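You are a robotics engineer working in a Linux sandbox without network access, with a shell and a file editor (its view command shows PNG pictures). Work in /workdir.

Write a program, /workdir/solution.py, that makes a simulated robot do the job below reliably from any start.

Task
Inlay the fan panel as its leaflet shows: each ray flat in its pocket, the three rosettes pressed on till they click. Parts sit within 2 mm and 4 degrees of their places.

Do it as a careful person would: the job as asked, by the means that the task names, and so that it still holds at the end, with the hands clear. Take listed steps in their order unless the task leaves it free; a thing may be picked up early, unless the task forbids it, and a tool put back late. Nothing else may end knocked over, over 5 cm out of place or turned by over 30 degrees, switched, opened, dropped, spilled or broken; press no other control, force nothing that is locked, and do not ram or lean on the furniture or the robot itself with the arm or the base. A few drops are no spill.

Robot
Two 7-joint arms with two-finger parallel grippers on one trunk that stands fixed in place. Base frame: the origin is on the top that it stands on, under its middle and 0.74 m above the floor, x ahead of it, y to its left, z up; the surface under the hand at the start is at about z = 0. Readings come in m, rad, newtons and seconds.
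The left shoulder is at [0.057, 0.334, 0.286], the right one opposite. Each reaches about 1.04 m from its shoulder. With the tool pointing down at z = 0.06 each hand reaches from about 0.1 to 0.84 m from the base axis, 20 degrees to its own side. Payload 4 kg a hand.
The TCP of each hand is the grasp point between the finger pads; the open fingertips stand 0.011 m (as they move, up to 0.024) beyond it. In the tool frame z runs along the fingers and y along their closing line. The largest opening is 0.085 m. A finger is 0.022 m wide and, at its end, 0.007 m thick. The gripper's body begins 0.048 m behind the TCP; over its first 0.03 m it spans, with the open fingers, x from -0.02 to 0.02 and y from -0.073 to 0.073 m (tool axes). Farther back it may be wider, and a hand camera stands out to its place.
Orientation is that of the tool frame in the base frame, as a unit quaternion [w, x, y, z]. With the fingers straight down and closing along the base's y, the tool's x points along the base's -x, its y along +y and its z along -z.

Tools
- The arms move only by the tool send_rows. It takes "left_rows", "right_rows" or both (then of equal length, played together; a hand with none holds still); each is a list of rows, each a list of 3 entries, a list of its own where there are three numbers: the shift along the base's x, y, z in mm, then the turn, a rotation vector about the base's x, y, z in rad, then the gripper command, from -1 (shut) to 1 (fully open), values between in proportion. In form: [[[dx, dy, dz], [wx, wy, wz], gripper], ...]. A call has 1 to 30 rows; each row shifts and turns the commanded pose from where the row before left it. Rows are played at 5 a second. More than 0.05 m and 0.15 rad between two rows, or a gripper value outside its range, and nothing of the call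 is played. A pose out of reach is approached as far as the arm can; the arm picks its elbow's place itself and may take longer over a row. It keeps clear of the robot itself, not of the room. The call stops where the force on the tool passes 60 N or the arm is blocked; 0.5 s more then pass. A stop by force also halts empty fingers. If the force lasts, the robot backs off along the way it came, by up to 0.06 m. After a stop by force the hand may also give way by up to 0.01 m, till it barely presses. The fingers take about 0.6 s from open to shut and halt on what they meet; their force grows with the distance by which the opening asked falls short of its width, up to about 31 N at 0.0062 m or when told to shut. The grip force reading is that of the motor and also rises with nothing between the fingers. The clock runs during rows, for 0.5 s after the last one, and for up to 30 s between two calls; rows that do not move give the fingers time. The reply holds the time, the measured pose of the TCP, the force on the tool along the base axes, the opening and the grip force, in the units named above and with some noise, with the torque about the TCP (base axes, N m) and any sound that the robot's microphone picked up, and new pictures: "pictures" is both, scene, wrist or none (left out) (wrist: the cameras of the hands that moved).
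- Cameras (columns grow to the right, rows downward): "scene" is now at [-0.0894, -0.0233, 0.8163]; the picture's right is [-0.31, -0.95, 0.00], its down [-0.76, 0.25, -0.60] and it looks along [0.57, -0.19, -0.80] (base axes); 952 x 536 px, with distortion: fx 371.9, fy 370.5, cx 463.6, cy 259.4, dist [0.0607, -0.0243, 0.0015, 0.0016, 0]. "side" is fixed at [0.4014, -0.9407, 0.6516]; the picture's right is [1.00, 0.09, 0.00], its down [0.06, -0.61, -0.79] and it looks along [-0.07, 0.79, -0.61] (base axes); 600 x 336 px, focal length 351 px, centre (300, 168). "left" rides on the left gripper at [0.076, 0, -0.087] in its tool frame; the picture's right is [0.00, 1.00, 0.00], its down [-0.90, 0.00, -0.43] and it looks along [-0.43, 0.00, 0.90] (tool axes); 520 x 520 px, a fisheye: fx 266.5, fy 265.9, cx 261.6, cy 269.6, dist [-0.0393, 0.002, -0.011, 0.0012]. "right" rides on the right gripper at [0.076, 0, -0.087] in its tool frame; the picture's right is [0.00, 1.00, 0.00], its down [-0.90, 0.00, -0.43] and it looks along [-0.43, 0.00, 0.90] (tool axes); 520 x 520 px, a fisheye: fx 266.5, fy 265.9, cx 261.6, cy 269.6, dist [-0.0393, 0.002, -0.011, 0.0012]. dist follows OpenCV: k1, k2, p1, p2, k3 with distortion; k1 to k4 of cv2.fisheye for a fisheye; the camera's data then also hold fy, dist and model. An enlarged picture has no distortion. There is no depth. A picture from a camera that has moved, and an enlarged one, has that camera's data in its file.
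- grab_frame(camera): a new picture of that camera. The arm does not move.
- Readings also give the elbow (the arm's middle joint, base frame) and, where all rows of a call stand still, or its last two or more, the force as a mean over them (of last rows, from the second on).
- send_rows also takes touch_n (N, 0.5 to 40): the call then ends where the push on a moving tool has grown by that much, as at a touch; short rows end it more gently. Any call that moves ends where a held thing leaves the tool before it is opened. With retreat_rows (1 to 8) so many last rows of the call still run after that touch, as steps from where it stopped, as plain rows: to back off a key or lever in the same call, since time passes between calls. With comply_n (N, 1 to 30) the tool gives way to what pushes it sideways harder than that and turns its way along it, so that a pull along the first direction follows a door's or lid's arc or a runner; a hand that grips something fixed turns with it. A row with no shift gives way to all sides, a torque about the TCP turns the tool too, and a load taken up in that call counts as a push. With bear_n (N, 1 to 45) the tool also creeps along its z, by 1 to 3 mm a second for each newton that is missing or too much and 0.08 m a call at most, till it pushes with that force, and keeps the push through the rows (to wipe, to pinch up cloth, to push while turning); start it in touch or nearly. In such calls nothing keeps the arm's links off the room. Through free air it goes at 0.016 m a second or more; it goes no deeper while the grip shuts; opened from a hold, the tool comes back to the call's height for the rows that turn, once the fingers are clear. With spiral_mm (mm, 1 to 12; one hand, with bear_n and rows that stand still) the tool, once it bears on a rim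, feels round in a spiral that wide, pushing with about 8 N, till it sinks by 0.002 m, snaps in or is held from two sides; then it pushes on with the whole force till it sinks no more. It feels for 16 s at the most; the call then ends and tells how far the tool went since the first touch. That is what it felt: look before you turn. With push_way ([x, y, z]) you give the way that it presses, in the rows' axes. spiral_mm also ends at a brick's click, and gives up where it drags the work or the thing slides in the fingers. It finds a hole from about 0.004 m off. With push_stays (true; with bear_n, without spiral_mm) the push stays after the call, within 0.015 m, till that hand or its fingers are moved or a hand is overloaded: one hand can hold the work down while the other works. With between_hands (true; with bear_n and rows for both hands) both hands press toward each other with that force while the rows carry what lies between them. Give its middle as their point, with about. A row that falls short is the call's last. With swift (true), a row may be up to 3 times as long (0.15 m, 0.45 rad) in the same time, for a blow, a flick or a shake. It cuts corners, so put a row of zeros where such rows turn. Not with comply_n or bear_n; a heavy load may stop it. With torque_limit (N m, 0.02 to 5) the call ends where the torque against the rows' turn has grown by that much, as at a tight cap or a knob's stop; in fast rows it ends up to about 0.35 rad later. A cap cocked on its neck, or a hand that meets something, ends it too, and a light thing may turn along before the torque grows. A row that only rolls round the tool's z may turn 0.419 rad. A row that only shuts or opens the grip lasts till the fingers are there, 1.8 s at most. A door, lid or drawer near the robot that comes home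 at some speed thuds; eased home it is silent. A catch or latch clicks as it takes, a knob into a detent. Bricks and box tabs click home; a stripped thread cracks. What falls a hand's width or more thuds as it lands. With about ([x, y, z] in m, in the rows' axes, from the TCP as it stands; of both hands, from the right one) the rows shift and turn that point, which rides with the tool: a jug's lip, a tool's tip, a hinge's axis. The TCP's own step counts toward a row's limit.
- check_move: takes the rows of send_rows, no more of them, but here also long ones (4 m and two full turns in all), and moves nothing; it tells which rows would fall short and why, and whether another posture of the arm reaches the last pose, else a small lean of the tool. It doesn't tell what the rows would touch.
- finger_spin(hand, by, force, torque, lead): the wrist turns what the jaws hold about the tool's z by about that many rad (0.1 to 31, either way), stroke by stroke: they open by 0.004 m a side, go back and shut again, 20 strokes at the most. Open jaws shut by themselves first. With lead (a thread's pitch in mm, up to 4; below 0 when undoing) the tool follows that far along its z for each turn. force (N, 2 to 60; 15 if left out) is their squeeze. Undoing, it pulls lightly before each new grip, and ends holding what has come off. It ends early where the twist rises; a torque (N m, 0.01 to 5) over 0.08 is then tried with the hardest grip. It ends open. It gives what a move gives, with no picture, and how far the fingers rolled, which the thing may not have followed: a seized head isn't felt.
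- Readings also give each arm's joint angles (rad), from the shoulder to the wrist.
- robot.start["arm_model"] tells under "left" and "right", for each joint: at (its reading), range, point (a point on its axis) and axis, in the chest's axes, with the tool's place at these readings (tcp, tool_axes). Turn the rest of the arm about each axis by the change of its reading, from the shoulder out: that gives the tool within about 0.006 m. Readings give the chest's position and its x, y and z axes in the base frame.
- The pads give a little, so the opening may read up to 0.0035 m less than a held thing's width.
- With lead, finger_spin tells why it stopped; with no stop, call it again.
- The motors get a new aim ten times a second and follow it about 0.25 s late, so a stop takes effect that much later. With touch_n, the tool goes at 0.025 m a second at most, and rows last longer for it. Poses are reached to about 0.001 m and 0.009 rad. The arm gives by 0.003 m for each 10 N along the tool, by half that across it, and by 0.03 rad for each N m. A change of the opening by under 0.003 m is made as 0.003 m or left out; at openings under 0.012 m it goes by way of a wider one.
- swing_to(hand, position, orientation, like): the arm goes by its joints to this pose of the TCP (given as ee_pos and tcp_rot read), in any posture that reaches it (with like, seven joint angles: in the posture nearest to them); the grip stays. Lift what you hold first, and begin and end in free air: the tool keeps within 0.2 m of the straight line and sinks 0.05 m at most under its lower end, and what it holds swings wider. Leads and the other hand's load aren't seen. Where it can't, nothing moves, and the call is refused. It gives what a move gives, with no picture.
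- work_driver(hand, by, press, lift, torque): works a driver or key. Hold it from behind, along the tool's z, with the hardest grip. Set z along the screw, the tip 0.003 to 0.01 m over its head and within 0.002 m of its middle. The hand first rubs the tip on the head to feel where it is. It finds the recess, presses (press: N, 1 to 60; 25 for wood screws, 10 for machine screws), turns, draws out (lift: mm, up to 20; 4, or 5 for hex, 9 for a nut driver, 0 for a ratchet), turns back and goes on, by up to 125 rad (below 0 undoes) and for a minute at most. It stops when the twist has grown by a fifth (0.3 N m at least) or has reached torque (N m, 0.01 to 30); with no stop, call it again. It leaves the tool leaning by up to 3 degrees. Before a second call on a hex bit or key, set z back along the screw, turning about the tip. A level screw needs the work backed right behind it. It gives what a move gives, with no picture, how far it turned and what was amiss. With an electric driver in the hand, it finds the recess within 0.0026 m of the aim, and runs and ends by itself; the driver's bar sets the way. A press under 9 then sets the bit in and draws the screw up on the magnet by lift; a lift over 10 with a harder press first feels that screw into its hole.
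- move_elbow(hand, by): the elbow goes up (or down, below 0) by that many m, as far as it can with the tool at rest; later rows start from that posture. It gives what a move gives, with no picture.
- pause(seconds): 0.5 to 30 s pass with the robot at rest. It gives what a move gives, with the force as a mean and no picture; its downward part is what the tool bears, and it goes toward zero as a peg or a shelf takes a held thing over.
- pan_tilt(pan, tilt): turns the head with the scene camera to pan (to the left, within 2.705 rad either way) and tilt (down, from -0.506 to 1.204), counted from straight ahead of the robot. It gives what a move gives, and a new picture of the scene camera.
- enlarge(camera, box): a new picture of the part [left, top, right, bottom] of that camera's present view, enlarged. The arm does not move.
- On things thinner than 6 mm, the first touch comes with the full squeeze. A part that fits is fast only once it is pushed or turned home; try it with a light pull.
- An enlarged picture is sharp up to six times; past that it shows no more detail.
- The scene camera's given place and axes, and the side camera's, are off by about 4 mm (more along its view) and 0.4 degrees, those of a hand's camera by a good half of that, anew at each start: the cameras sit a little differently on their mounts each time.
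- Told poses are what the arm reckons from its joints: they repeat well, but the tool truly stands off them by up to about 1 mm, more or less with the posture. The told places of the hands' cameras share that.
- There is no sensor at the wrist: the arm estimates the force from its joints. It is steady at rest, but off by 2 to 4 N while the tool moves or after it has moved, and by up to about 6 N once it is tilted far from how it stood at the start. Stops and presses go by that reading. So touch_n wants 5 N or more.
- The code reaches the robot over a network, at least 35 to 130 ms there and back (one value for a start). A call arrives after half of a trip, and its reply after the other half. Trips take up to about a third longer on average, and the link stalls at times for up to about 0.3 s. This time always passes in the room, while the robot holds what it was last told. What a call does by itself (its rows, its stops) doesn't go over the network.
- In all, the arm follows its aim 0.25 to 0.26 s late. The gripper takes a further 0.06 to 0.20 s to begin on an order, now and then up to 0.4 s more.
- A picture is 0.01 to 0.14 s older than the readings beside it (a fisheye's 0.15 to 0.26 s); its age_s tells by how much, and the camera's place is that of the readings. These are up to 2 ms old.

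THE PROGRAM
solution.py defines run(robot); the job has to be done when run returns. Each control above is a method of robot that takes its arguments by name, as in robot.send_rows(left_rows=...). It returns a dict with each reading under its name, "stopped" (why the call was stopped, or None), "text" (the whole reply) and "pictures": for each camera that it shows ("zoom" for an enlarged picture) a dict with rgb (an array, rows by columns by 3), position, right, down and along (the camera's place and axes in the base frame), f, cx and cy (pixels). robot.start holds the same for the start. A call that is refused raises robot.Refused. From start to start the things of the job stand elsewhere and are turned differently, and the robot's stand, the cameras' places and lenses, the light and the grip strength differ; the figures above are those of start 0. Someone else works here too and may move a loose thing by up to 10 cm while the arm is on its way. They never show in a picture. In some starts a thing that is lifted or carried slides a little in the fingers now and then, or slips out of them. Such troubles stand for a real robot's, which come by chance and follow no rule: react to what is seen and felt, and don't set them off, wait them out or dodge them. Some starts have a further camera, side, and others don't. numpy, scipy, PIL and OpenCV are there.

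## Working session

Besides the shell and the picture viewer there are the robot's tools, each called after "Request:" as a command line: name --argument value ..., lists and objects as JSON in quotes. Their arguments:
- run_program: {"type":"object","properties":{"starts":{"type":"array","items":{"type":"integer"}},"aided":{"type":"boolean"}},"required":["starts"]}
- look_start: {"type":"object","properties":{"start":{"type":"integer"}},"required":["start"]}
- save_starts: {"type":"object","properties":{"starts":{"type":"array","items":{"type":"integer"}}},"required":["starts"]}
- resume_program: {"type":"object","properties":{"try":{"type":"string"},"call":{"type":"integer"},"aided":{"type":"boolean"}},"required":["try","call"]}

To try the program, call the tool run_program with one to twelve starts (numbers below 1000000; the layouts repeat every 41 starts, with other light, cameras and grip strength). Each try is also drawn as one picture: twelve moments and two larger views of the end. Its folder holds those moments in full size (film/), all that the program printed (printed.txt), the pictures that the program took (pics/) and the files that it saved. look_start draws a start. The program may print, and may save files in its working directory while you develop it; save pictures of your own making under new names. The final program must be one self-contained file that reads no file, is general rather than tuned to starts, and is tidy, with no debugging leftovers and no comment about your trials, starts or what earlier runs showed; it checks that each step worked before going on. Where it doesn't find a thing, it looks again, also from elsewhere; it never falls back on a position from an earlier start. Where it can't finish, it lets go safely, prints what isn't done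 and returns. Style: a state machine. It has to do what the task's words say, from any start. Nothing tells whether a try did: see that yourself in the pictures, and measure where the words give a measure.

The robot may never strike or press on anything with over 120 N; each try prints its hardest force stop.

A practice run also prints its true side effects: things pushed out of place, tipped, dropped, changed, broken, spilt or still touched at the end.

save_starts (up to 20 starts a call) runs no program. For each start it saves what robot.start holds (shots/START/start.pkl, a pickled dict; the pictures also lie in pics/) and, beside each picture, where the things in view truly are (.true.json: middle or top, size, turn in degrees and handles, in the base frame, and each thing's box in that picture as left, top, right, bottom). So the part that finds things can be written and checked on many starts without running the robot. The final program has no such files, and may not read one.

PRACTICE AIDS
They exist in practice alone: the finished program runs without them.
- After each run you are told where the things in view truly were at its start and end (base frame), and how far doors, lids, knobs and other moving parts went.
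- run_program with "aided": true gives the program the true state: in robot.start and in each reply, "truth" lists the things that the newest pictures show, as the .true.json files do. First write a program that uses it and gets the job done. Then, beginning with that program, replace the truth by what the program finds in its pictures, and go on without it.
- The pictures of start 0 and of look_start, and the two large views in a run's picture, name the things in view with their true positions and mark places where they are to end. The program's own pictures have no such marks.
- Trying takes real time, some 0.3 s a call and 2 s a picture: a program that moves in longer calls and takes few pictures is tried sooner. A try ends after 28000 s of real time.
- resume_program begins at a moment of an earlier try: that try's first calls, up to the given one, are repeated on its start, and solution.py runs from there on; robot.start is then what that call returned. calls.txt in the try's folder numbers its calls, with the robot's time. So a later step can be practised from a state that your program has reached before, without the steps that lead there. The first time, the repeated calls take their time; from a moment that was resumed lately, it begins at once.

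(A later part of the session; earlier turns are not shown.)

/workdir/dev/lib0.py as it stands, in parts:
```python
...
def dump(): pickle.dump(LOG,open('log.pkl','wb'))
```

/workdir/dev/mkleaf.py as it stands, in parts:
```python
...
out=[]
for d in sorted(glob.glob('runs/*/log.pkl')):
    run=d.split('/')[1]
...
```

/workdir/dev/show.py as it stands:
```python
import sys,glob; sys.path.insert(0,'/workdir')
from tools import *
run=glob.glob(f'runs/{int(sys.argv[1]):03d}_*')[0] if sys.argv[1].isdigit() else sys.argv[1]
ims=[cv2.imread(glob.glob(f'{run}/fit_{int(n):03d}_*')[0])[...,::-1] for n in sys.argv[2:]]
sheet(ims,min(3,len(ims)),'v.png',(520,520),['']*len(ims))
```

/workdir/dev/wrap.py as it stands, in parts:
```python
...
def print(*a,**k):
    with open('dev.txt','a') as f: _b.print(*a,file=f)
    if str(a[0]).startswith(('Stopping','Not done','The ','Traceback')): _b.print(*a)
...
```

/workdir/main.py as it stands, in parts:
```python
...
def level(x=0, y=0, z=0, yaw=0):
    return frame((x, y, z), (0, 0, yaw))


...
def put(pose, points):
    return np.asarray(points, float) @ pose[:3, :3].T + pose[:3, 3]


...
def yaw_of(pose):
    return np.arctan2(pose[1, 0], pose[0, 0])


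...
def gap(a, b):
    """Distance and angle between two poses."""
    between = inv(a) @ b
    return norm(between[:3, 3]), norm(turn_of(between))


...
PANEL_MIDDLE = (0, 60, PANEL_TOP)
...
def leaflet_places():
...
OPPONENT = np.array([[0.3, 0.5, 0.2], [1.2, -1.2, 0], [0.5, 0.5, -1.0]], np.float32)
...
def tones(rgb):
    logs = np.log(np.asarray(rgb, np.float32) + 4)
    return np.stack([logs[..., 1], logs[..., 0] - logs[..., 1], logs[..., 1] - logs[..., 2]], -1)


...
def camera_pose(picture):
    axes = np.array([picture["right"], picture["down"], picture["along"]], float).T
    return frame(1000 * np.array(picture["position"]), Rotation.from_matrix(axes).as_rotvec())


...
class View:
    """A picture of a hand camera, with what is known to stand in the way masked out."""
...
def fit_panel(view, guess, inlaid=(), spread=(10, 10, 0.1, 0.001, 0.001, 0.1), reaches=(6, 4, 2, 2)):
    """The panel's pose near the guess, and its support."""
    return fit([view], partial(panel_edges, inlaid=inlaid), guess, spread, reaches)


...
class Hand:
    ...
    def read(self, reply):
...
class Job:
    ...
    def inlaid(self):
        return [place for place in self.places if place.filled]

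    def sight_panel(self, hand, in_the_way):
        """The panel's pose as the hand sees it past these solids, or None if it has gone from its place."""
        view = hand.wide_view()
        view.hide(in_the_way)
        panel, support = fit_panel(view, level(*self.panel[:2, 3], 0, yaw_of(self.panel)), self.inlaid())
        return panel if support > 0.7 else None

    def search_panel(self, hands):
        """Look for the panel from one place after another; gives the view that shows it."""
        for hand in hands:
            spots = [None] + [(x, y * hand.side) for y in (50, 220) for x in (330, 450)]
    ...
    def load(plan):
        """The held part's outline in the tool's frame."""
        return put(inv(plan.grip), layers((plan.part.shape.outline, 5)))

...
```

```bash
cd /workdir && sed -n 275,365p runs/048_start127/dev.txt | cut -c1-220
```

```text
[368 c241] press_flat 
      move True [-0.5 -0.5 -0.3] [-0.   0.1 -0. ] 
    send l {'touch_n': 6} -> stopped in row 6 (left hand): the force on the tool changed by as much as was asked; the commanded pose now li [295.9 150.   67.5] F [-0.9  1.   2.8] {}
      move False [-0.5 -0.2  4.1] [-0.   0.1 -0. ] ('to', array([296., 150.,  63.]), [-0.164, 0.627, -0.864, 2.311, 0.682, 0.466, 0.836])
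      move True [0.1 0.1 0.2] [-0.   0.1 -0. ] 
[372 c244] tick_off 
[372 c244] choose 
[372 c245] approach left lime ray in pocket 6 cost 29 from [243. 339.   6.] lean 26
        truth-est [ 1.5 -0.4  1.1] yaw 90.0 tilt 0
    #73 ray sup 0.98 moved [1.3, -0.1, 2.6, 0.1, -0.0, -0.1] at [243.5 340.4   8.4] yaw 90.1 tilt 0.1 w 37.9
        truth-est [ 1.5 -0.4  1.3] yaw 90.0 tilt 0
    #74 ray sup 0.99 moved [0.0, 0.0, -0.2, 0.2, -0.0, -0.0] at [243.5 340.4   8.2] yaw 90.1 tilt 0.2 w 37.9
      tone lime [ 0.49 -0.12 -0.24]
[377 c250] grasp 
    send l {'touch_n': 8} -> None [243.2 368.6  47.1] F [-0.1  0.9  2.1] {}
        truth-est [ 1.2 -0.4  1.3] yaw 90.0 tilt 0
    #75 ray sup 0.98 moved [0.2, 0.3, 0.0, 0.0, -0.1, 0.4] at [242.8 340.5   8.2] yaw 90.5 tilt 0.3 w 19.7
[382 c254] carry 
        truth-est [-0.4 -0.6  1.2] yaw 22.0 tilt 0
    #76 ray sup 0.96 moved [0.1, -0.2, -0.2, 0.0, -0.0, -0.1] at [340.3  96.6  62.3] yaw 22.3 tilt 0.2 w 19.7
[386 c256] align 
    #77 panel sup 0.72 [248.1, 59.1, -0.3, -0.0, 0.0, -87.5]
        truth-est [-0. -1.  2.] yaw 22.0 tilt 0
    #78 ray sup 0.98 moved [0.3, 0.2, 0.0, -0.0, 0.1, 0.1] at [340.   98.   30.5] yaw 22.3 tilt 0.3 w 19.7
    #79 panel sup 0.60 [248.2, 58.9, -0.3, -0.0, 0.0, -87.5]
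[388 c260] retry 
[390 c261] carry 
        truth-est [ 0.3 -0.4  1.7] yaw 22.0 tilt 0
    #80 ray sup 0.97 moved [0.0, -0.2, 0.1, 0.0, -0.0, -0.0] at [340.6  97.5  61.8] yaw 22.3 tilt 0.2 w 19.7
[391 c263] align 
    #81 panel sup 0.67 [248.2, 59.0, -0.3, -0.0, 0.0, -87.5]
[391 c264] refind_panel 
      fan [247.6, 58.2, -1.3, 0.2, 0.3, -87.7] [0.96, 0.54, 0.53]
    #82 find panel [247.6, 58.2, -1.3, 0.2, 0.3, -87.7]
[393 c266] retry 
[395 c267] carry 
        truth-est [ 0.3 -0.5  1. ] yaw 22.0 tilt 0
    #83 ray sup 0.97 moved [0.1, -0.1, 0.1, 0.0, -0.1, -0.0] at [339.8  95.5  62.5] yaw 22.4 tilt 0.2 w 19.7
[397 c269] align 
    #84 panel sup 0.90 [248.1, 59.1, -0.3, -0.0, 0.1, -87.4]
        truth-est [ 0.1 -1.4  2. ] yaw 22.0 tilt 0
    #85 ray sup 0.97 moved [-0.1, -0.0, -0.1, -0.0, 0.1, 0.0] at [339.9  97.4  30.5] yaw 22.4 tilt 0.1 w 19.7
    #86 panel sup 0.62 [248.3, 58.8, -0.3, -0.0, 0.0, -87.5]
[399 c273] retry 
[401 c274] carry 
        truth-est [-0.3 -0.4  1.7] yaw 22.0 tilt 0
    #87 ray sup 0.97 moved [0.3, 0.2, -0.3, 0.0, -0.0, 0.0] at [340.3  97.5  61.8] yaw 22.4 tilt 0.2 w 19.7
[402 c276] align 
    #88 panel sup 0.68 [248.2, 59.2, -0.3, -0.0, 0.0, -87.4]
[402 c277] refind_panel 
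      fan [247.8, 58.6, -1.1, 0.2, 0.2, -87.6] [0.96, 0.52, 0.52]
    #89 find panel [247.8, 58.6, -1.1, 0.2, 0.2, -87.6]
[404 c279] retry 
[406 c280] put_back 
    send l {'touch_n': 6} -> None [244.1 367.6  96.8] F [-1.  -0.2  1.8] {}
    send l {'touch_n': 6} -> stopped in row 15 (left hand): the force on the tool changed by as much as was asked; the commanded pose now l [244.6 367.5  47.4] F [-1.5  1.   3.3] {}
      move False [ 0.4 -0.7  8.2] [ 0.1  0.1 -0.1] ('to', array([244., 368.,  39.]), [-1.442, 0.88, -1.011, 2.463, 0.728, 0.51, 1.417])
    send l {'touch_n': 6} -> stopped in row 2 (left hand): the force on the tool changed by as much as was asked; the commanded pose now li [244.7 367.7  47.4] F [-1.2  0.8  2.2] {}
      move False [ 0.5 -0.5  8.2] [ 0.  -0.  -0.1] ('to', array([244., 368.,  39.]), [-1.445, 0.883, -1.011, 2.461, 0.728, 0.511, 1.419])
      fan [248.4, 58.1, -0.6, 0.4, -0.3, -87.6] [0.97, 0.68, 0.64]
    #90 find panel [248.4, 58.1, -0.6, 0.4, -0.3, -87.6]
    #91 parts []
[426 c290] choose 
[434 c293] approach right lime ray in pocket 6 cost 31 from [245. 340.   8.] lean 5
        truth-est [0.6 0.1 0.8] yaw 90.0 tilt 0
    #92 ray sup 0.99 moved [5.2, -0.9, 0.6, 0.0, 0.0, -0.1] at [245.4 344.9   8.7] yaw 90.0 tilt 0.0 w 37.9
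        truth-est [0.5 0.2 1.3] yaw 90.0 tilt 0
    #93 ray sup 0.99 moved [-0.1, -0.1, -0.4, -0.0, -0.0, 0.0] at [245.6 344.8   8.2] yaw 90.0 tilt 0.0 w 37.9
      tone lime [ 0.34 -0.11 -0.24]
[443 c299] grasp 
    send r {'touch_n': 8} -> None [245.4 365.2  45.6] F [-1.5  0.8 -1. ] {}
        truth-est [0.3 0.1 0.7] yaw 90.0 tilt 0
    #94 ray sup 0.99 moved [-1.3, -0.0, -0.4, 0.0, -0.1, -0.0] at [245.8 344.9   8.8] yaw 89.9 tilt 0.4 w 20.4
[448 c303] carry 
        truth-est [ 0.5 -0.4  0.6] yaw 23.0 tilt 1
    #95 ray sup 0.93 moved [-0.2, 0.4, -0.5, 0.0, -0.1, 0.1] at [340.6  96.4  61.9] yaw 22.5 tilt 0.6 w 20.4
[452 c305] align 
    #96 panel sup 0.89 [247.0, 58.7, -0.1, -0.0, 0.0, -87.9]
        truth-est [ 0.6 -0.7  0.6] yaw 22.0 tilt 1
    #97 ray sup 0.99 moved [-0.3, 0.8, 0.6, 0.0, 0.0, -0.0] at [339.4  96.7  30.9] yaw 22.1 tilt 0.1 w 20.4
    #98 panel sup 0.95 [246.9, 59.0, -0.0, 0.0, 0.0, -88.4]
[454 c309] lay_in 
      move True [ 0.5 -0.   0.3] [ 0.1 -0.1 -0.1] 
    send r {'touch_n': 10} -> None [360.2 103.9  57.6] F [ 0.2 -0.2 -0.3] {}
      move True [ 0.4 -0.3 -0. ] [ 0.1 -0.1 -0.1] 
      move True [0.9 0.2 0.3] [0.1 0.  0. ] 
[460 c313] press_flat 
      move True [-0.   0.4 -0.5] [-0.2  0.2  0.2] 
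    send r {'touch_n': 6} -> stopped in row 6 (right hand): the force on the tool changed by as much as was asked; the commanded pose now l [337.5  95.8  67.6] F [-1.  -1.1 -1.8] {}
      move False [-0.   0.3  4.9] [-0.2  0.2  0.2] ('to', array([338.,  96.,  63.]), [0.86, 0.73, -0.253, 1.67, 0.333, 0.724, -0.906])
      move True [-0.4  0.3  0.5] [-0.1  0.1  0. ] 
```

```bash
cd /workdir && python3 dev/show.py runs/048_start127 77 79 81 84 && grep -h "panel sup" runs/04[5-8]_*/dev.txt | awk '{print $4}' | sort -n | awk '{a[int($1*20)]++} END{for(k in a) print k/20, a[k]}' | sort -n
```

```text
0.6 3
0.65 2
0.7 3
0.75 15
0.8 54
0.85 124
0.9 251
0.95 426
1 141
```

View /workdir/v.png

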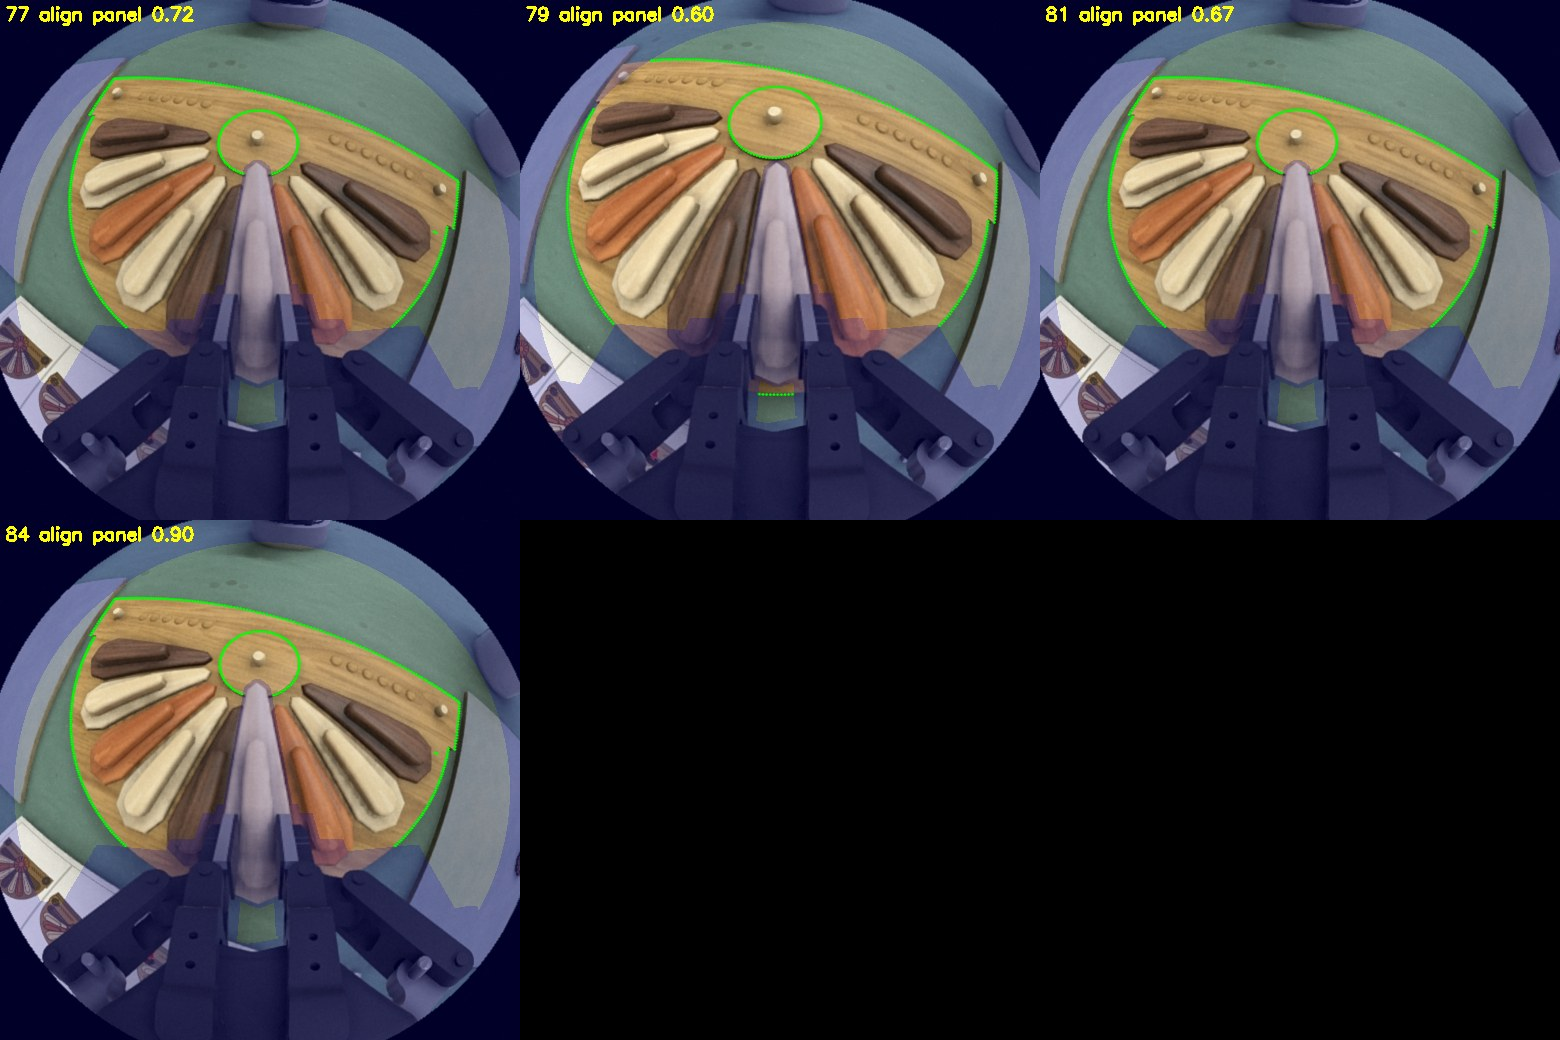

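```bash
cd /workdir && sed -n 1,60p dev/t_var2.py; ls dev
```

```text
import sys; sys.path.insert(0,'/workdir')
import pickle, numpy as np, cv2, time
cv2.setNumThreads(1)
src=open('main.py').read()
A='norm(within - samples["hue"][:, None], axis=2) * no_wall / 0.1'
assert A in src
src=src.replace(A,A[:-3]+'TOL[0]')
B='        hue = view.median(view.hues, self.face(pose))\n'
assert B in src
src=src.replace(B,B+'        mad = view.median(norm(view.hues-hue,axis=2,keepdims=True), self.face(pose))[0] if "mad" in EXPR else 0\n        TOL[0]=eval(EXPR)\n')
TOL=[0.1]; EXPR=sys.argv[1]
exec(src)
def mkview(e):
    v=View.__new__(View); v.lens=dict(e['lens']); v.rgb=cv2.imdecode(e['png'],1); v.lens['rgb']=v.rgb
    v.clear=cv2.imdecode(e['clear'],0); v.pose=e['cam']; v.inverse=inv(v.pose); v.told=camera_pose(v.lens)
    v.colours=cv2.GaussianBlur(v.rgb.astype(np.float32) @ OPPONENT.T, (0, 0), 0.8)
    v.hues = cv2.GaussianBlur(np.ascontiguousarray(tones(v.rgb)[..., 1:]), (0, 0), 1.1)
    return v
SH={s.name:s for s in (RAY,LARGE,SMALL)}
def held(view,shape,g,state):
    pose, support = fit_part([view], shape, g, LYING if state=='approach' else HELD_RAY if shape is RAY else HELD)
    if shape is RAY and support < 0.8:
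        slipped = fit_part([view], shape, g, SLIPPED_RAY)
        if slipped[1] > support + 0.1: pose, support = slipped
    return pose,support
S=[e for e in pickle.load(open('tmp/heldsub.pkl','rb')) if any(k in e['wood'] for k in sys.argv[2].split(','))]; R=[]; t0=time.time()
for e in S:
    p,s=held(mkview(e),SH[e['kind']],e['guess'],e['state']); d=e['true']-put(p,(0,0,11.5))
    R.append([norm(d[:2]),abs(d[2]),abs(np.degrees(tilt_of(p))-e['tilt']),s])
R=np.array(R); pickle.dump(([(e['run'],e['n'],e['state'],e['wood']) for e in S],R),open(f'tmp/var2_{sys.argv[3]}.pkl','wb'))
lim=np.where(['start20' in e['run'] for e in S],5,3); bad=(R[:,0]>lim)|(R[:,1]>3)|(R[:,2]>4)|(R[:,3]<0.55)
W=np.array([e['wood'] for e in S])
print(sys.argv[1:],*[f'{w}: {bad[W==w].sum()}/{(W==w).sum()} sup {R[W==w,3].mean():.3f} low {(R[W==w,3]<0.7).sum()};' for w in sorted(set(W))],'t %.0f'%(time.time()-t0))
anom.py
anom2.py
col.py
d.sh
e.sh
e1.py
e2.py
e3.py
geo.py
gpanel.py
gray.py
gros.py
layouts.py
lg.py
lib0.py
main_v1.py
main_v2.py
main_v3.py
main_v4.py
main_v5.py
main_v6.py
main_v7.py
mkappr.py
mkleaf.py
mkpan.py
mkplan.py
mkset.py
mkwide.py
p1.py
p_alias.py
p_drop.py
p_one.py
p_rim.py
p_ros.py
p_turn.py
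p_watch.py
rec.sh
show.py
sum.py
t_alias.py
t_appr.py
t_cal.py
t_col.py
t_dip.py
t_fit.py
t_flip.py
t_held.py
t_insp.py
t_leaf.py
t_leaf2.py
t_mask.py
t_near.py
t_pan.py
t_plan.py
t_recall.py
t_roll.py
t_ros.py
t_seat.py
t_start.py
t_var.py
t_var2.py
t_wide.py
t_z.py
wrap.py
x.py
x2.py
x3.py
```

```bash
cd /workdir && cat > dev/t_sight.py <<'EOF'
import sys, glob, pickle, numpy as np, cv2, time
cv2.setNumThreads(1)
exec(open('main.py').read())
def mkview(e):
    v=View.__new__(View); v.lens=dict(e['lens']); v.rgb=cv2.imdecode(e['png'],1); v.lens['rgb']=v.rgb
    v.clear=cv2.imdecode(e['clear'],0); v.pose=e['cam']; v.inverse=inv(v.pose); v.told=camera_pose(v.lens)
    v.colours=cv2.GaussianBlur(v.rgb.astype(np.float32) @ OPPONENT.T, (0, 0), 0.8)
    v.hues = cv2.GaussianBlur(np.ascontiguousarray(tones(v.rgb)[..., 1:]), (0, 0), 1.1)
    return v
PL={p.name:p for p in leaflet_places()}
rng=np.random.default_rng(int(sys.argv[2])); R=[]
for f in sorted(glob.glob(sys.argv[1]+'/log.pkl')):
    for n,e in enumerate(pickle.load(open(f,'rb'))):
        if e['kind']!='panel' or e['state'] not in('align','check'): continue
        if e['support']>0.82 and rng.random()>0.12: continue
        v=mkview(e); inl=[PL[k] for k in e['inlaid']]
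        loose=lambda p: fit_panel(v,p,inl,(10,10,1.5,0.008,0.008,0.1),(2,2))
        pl,sl=loose(e['pose'])
        d=rng.uniform(12,60); a=rng.uniform(0,6.3)
        g=e['pose']@level(0,60,0)@level(d*np.cos(a),d*np.sin(a),0,rng.normal()*0.15)@level(0,-60,0)
        pw,sw=fit_panel(v,g,inl); pw2,sw2=loose(pw)
        R.append((f[5:17],n,len(inl),e['support'],sl,norm((pl-e['pose'])[:2,3]),d,norm(put(pw,PANEL_MIDDLE)-put(e['pose'],PANEL_MIDDLE))+150*gap(pw,e['pose'])[1],sw,sw2))
pickle.dump(R,open(f'tmp/sight{sys.argv[2]}.pkl','wb'))
EOF
export OMP_NUM_THREADS=1 OPENBLAS_NUM_THREADS=1
(python3 dev/t_sight.py 'runs/04[56]_*' 1 & python3 dev/t_sight.py 'runs/04[78]_*' 2; wait)
python3 - <<'EOF'
import pickle, numpy as np
R=pickle.load(open('tmp/sight1.pkl','rb'))+pickle.load(open('tmp/sight2.pkl','rb'))
A=np.array([r[2:] for r in R],float); print(len(A))
for r in sorted(R,key=lambda r:r[3])[:16]: print(r[:3],np.round(r[3:],2))
print('loose min',np.sort(A[:,2])[:10].round(2))
w=A[:,5]>3; print('wrong',w.sum(),'tight top',np.sort(A[w,6])[::-1][:14].round(2),'loose top',np.sort(A[w,7])[::-1][:14].round(2))
for r in sorted([r for r in R if r[7]>3],key=lambda r:-r[8])[:10]: print(r[:3],np.round(r[3:],2))
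EOF
```

```text
154
('048_start127', 79, 8) [ 0.6   0.95  0.6  59.24 61.09  0.22  0.21]
('048_start127', 86, 8) [ 0.62  0.97  0.52 59.37 69.76  0.22  0.23]
('048_start127', 61, 6) [ 0.64  0.88  0.12 14.67 34.36  0.19  0.19]
('048_start127', 81, 8) [ 0.67  0.96  0.83 31.2  34.09  0.14  0.15]
('048_start127', 88, 8) [ 0.68  0.96  0.84 41.59 50.13  0.16  0.19]
('048_start127', 77, 8) [ 0.72  0.96  0.8  38.26 69.17  0.18  0.18]
('045_start101', 54, 4) [ 0.73  0.8   0.14 21.2  37.03  0.12  0.13]
('048_start133', 116, 11) [ 0.74  0.78  0.36 53.71 56.88  0.25  0.25]
('047_start115', 46, 4) [ 0.75  0.81  0.09 41.5  41.74  0.08  0.08]
('048_start133', 118, 11) [ 0.75  0.76  0.16 30.6   3.85  0.62  0.71]
('048_start127', 65, 6) [ 0.75  0.87  0.17 17.93 46.05  0.17  0.19]
('048_start133', 119, 12) [ 0.76  0.76  0.1  22.63 25.72  0.63  0.73]
('048_start129', 52, 4) [7.600e-01 8.000e-01 6.000e-02 5.661e+01 6.605e+01 1.500e-01 1.500e-01]
('047_start115', 81, 8) [ 0.77  0.96  0.25 31.49 34.77  0.13  0.14]
('048_start129', 60, 5) [ 0.77  0.91  0.1  19.28 52.17  0.11  0.15]
('048_start125', 63, 4) [ 0.78  0.82  0.06 25.54 38.21  0.12  0.13]
loose min [0.76 0.76 0.78 0.79 0.8  0.8  0.8  0.81 0.81 0.82]
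wrong 152 tight top [0.64 0.63 0.62 0.34 0.27 0.25 0.25 0.23 0.22 0.22 0.22 0.22 0.22 0.22] loose top [0.73 0.71 0.65 0.36 0.28 0.27 0.27 0.25 0.25 0.25 0.23 0.23 0.23 0.22]
('048_start130', 96, 10) [ 1.    1.    0.02 12.09 16.44  0.64  0.65]
('048_start133', 119, 12) [ 0.76  0.76  0.1  22.63 25.72  0.63  0.73]
('048_start133', 118, 11) [ 0.75  0.76  0.16 30.6   3.85  0.62  0.71]
('047_start122', 116, 12) [ 0.8   0.84  0.56 60.   72.28  0.34  0.36]
('045_start104', 88, 9) [ 0.99  0.99  0.09 26.57 24.84  0.27  0.27]
('047_start114', 175, 11) [ 1.    1.    0.05 30.7  48.79  0.25  0.25]
('048_start133', 116, 11) [ 0.74  0.78  0.36 53.71 56.88  0.25  0.25]
('047_start119', 102, 9) [ 0.99  0.98  0.44 32.63 44.26  0.23  0.27]
('048_start127', 86, 8) [ 0.62  0.97  0.52 59.37 69.76  0.22  0.23]
('047_start112', 101, 10) [ 1.    1.    0.24 17.02 13.21  0.22  0.28]
```

```bash
cd /workdir && cp main.py dev/main_v8.py && python3 - <<'EOF'
s=open('main.py').read()
old='''        panel, support = fit_panel(view, level(*self.panel[:2, 3], 0, yaw_of(self.panel)), self.inlaid())
        return panel if support > 0.7 else None
'''
new='''        panel, support = fit_panel(view, level(*self.panel[:2, 3], 0, yaw_of(self.panel)), self.inlaid())
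        if support > 0.7:
            return panel
        askew = (10, 10, 1.5, 0.008, 0.008, 0.1)        # allows for a camera that stands a little off
        return panel if fit_panel(view, panel, self.inlaid(), askew, (2, 2))[1] > 0.8 else None
'''
assert old in s
open('main.py','w').write(s.replace(old,new))
EOF
cp main.py solution.py && python3 -c "import solution" && python3 -m pyflakes solution.py 2>&1 | head; grep -n "truth\|open(\|pickle\|imwrite" solution.py; awk 'length>120' solution.py | wc -l
```

```text
python3.13: No module named pyflakes
0
```

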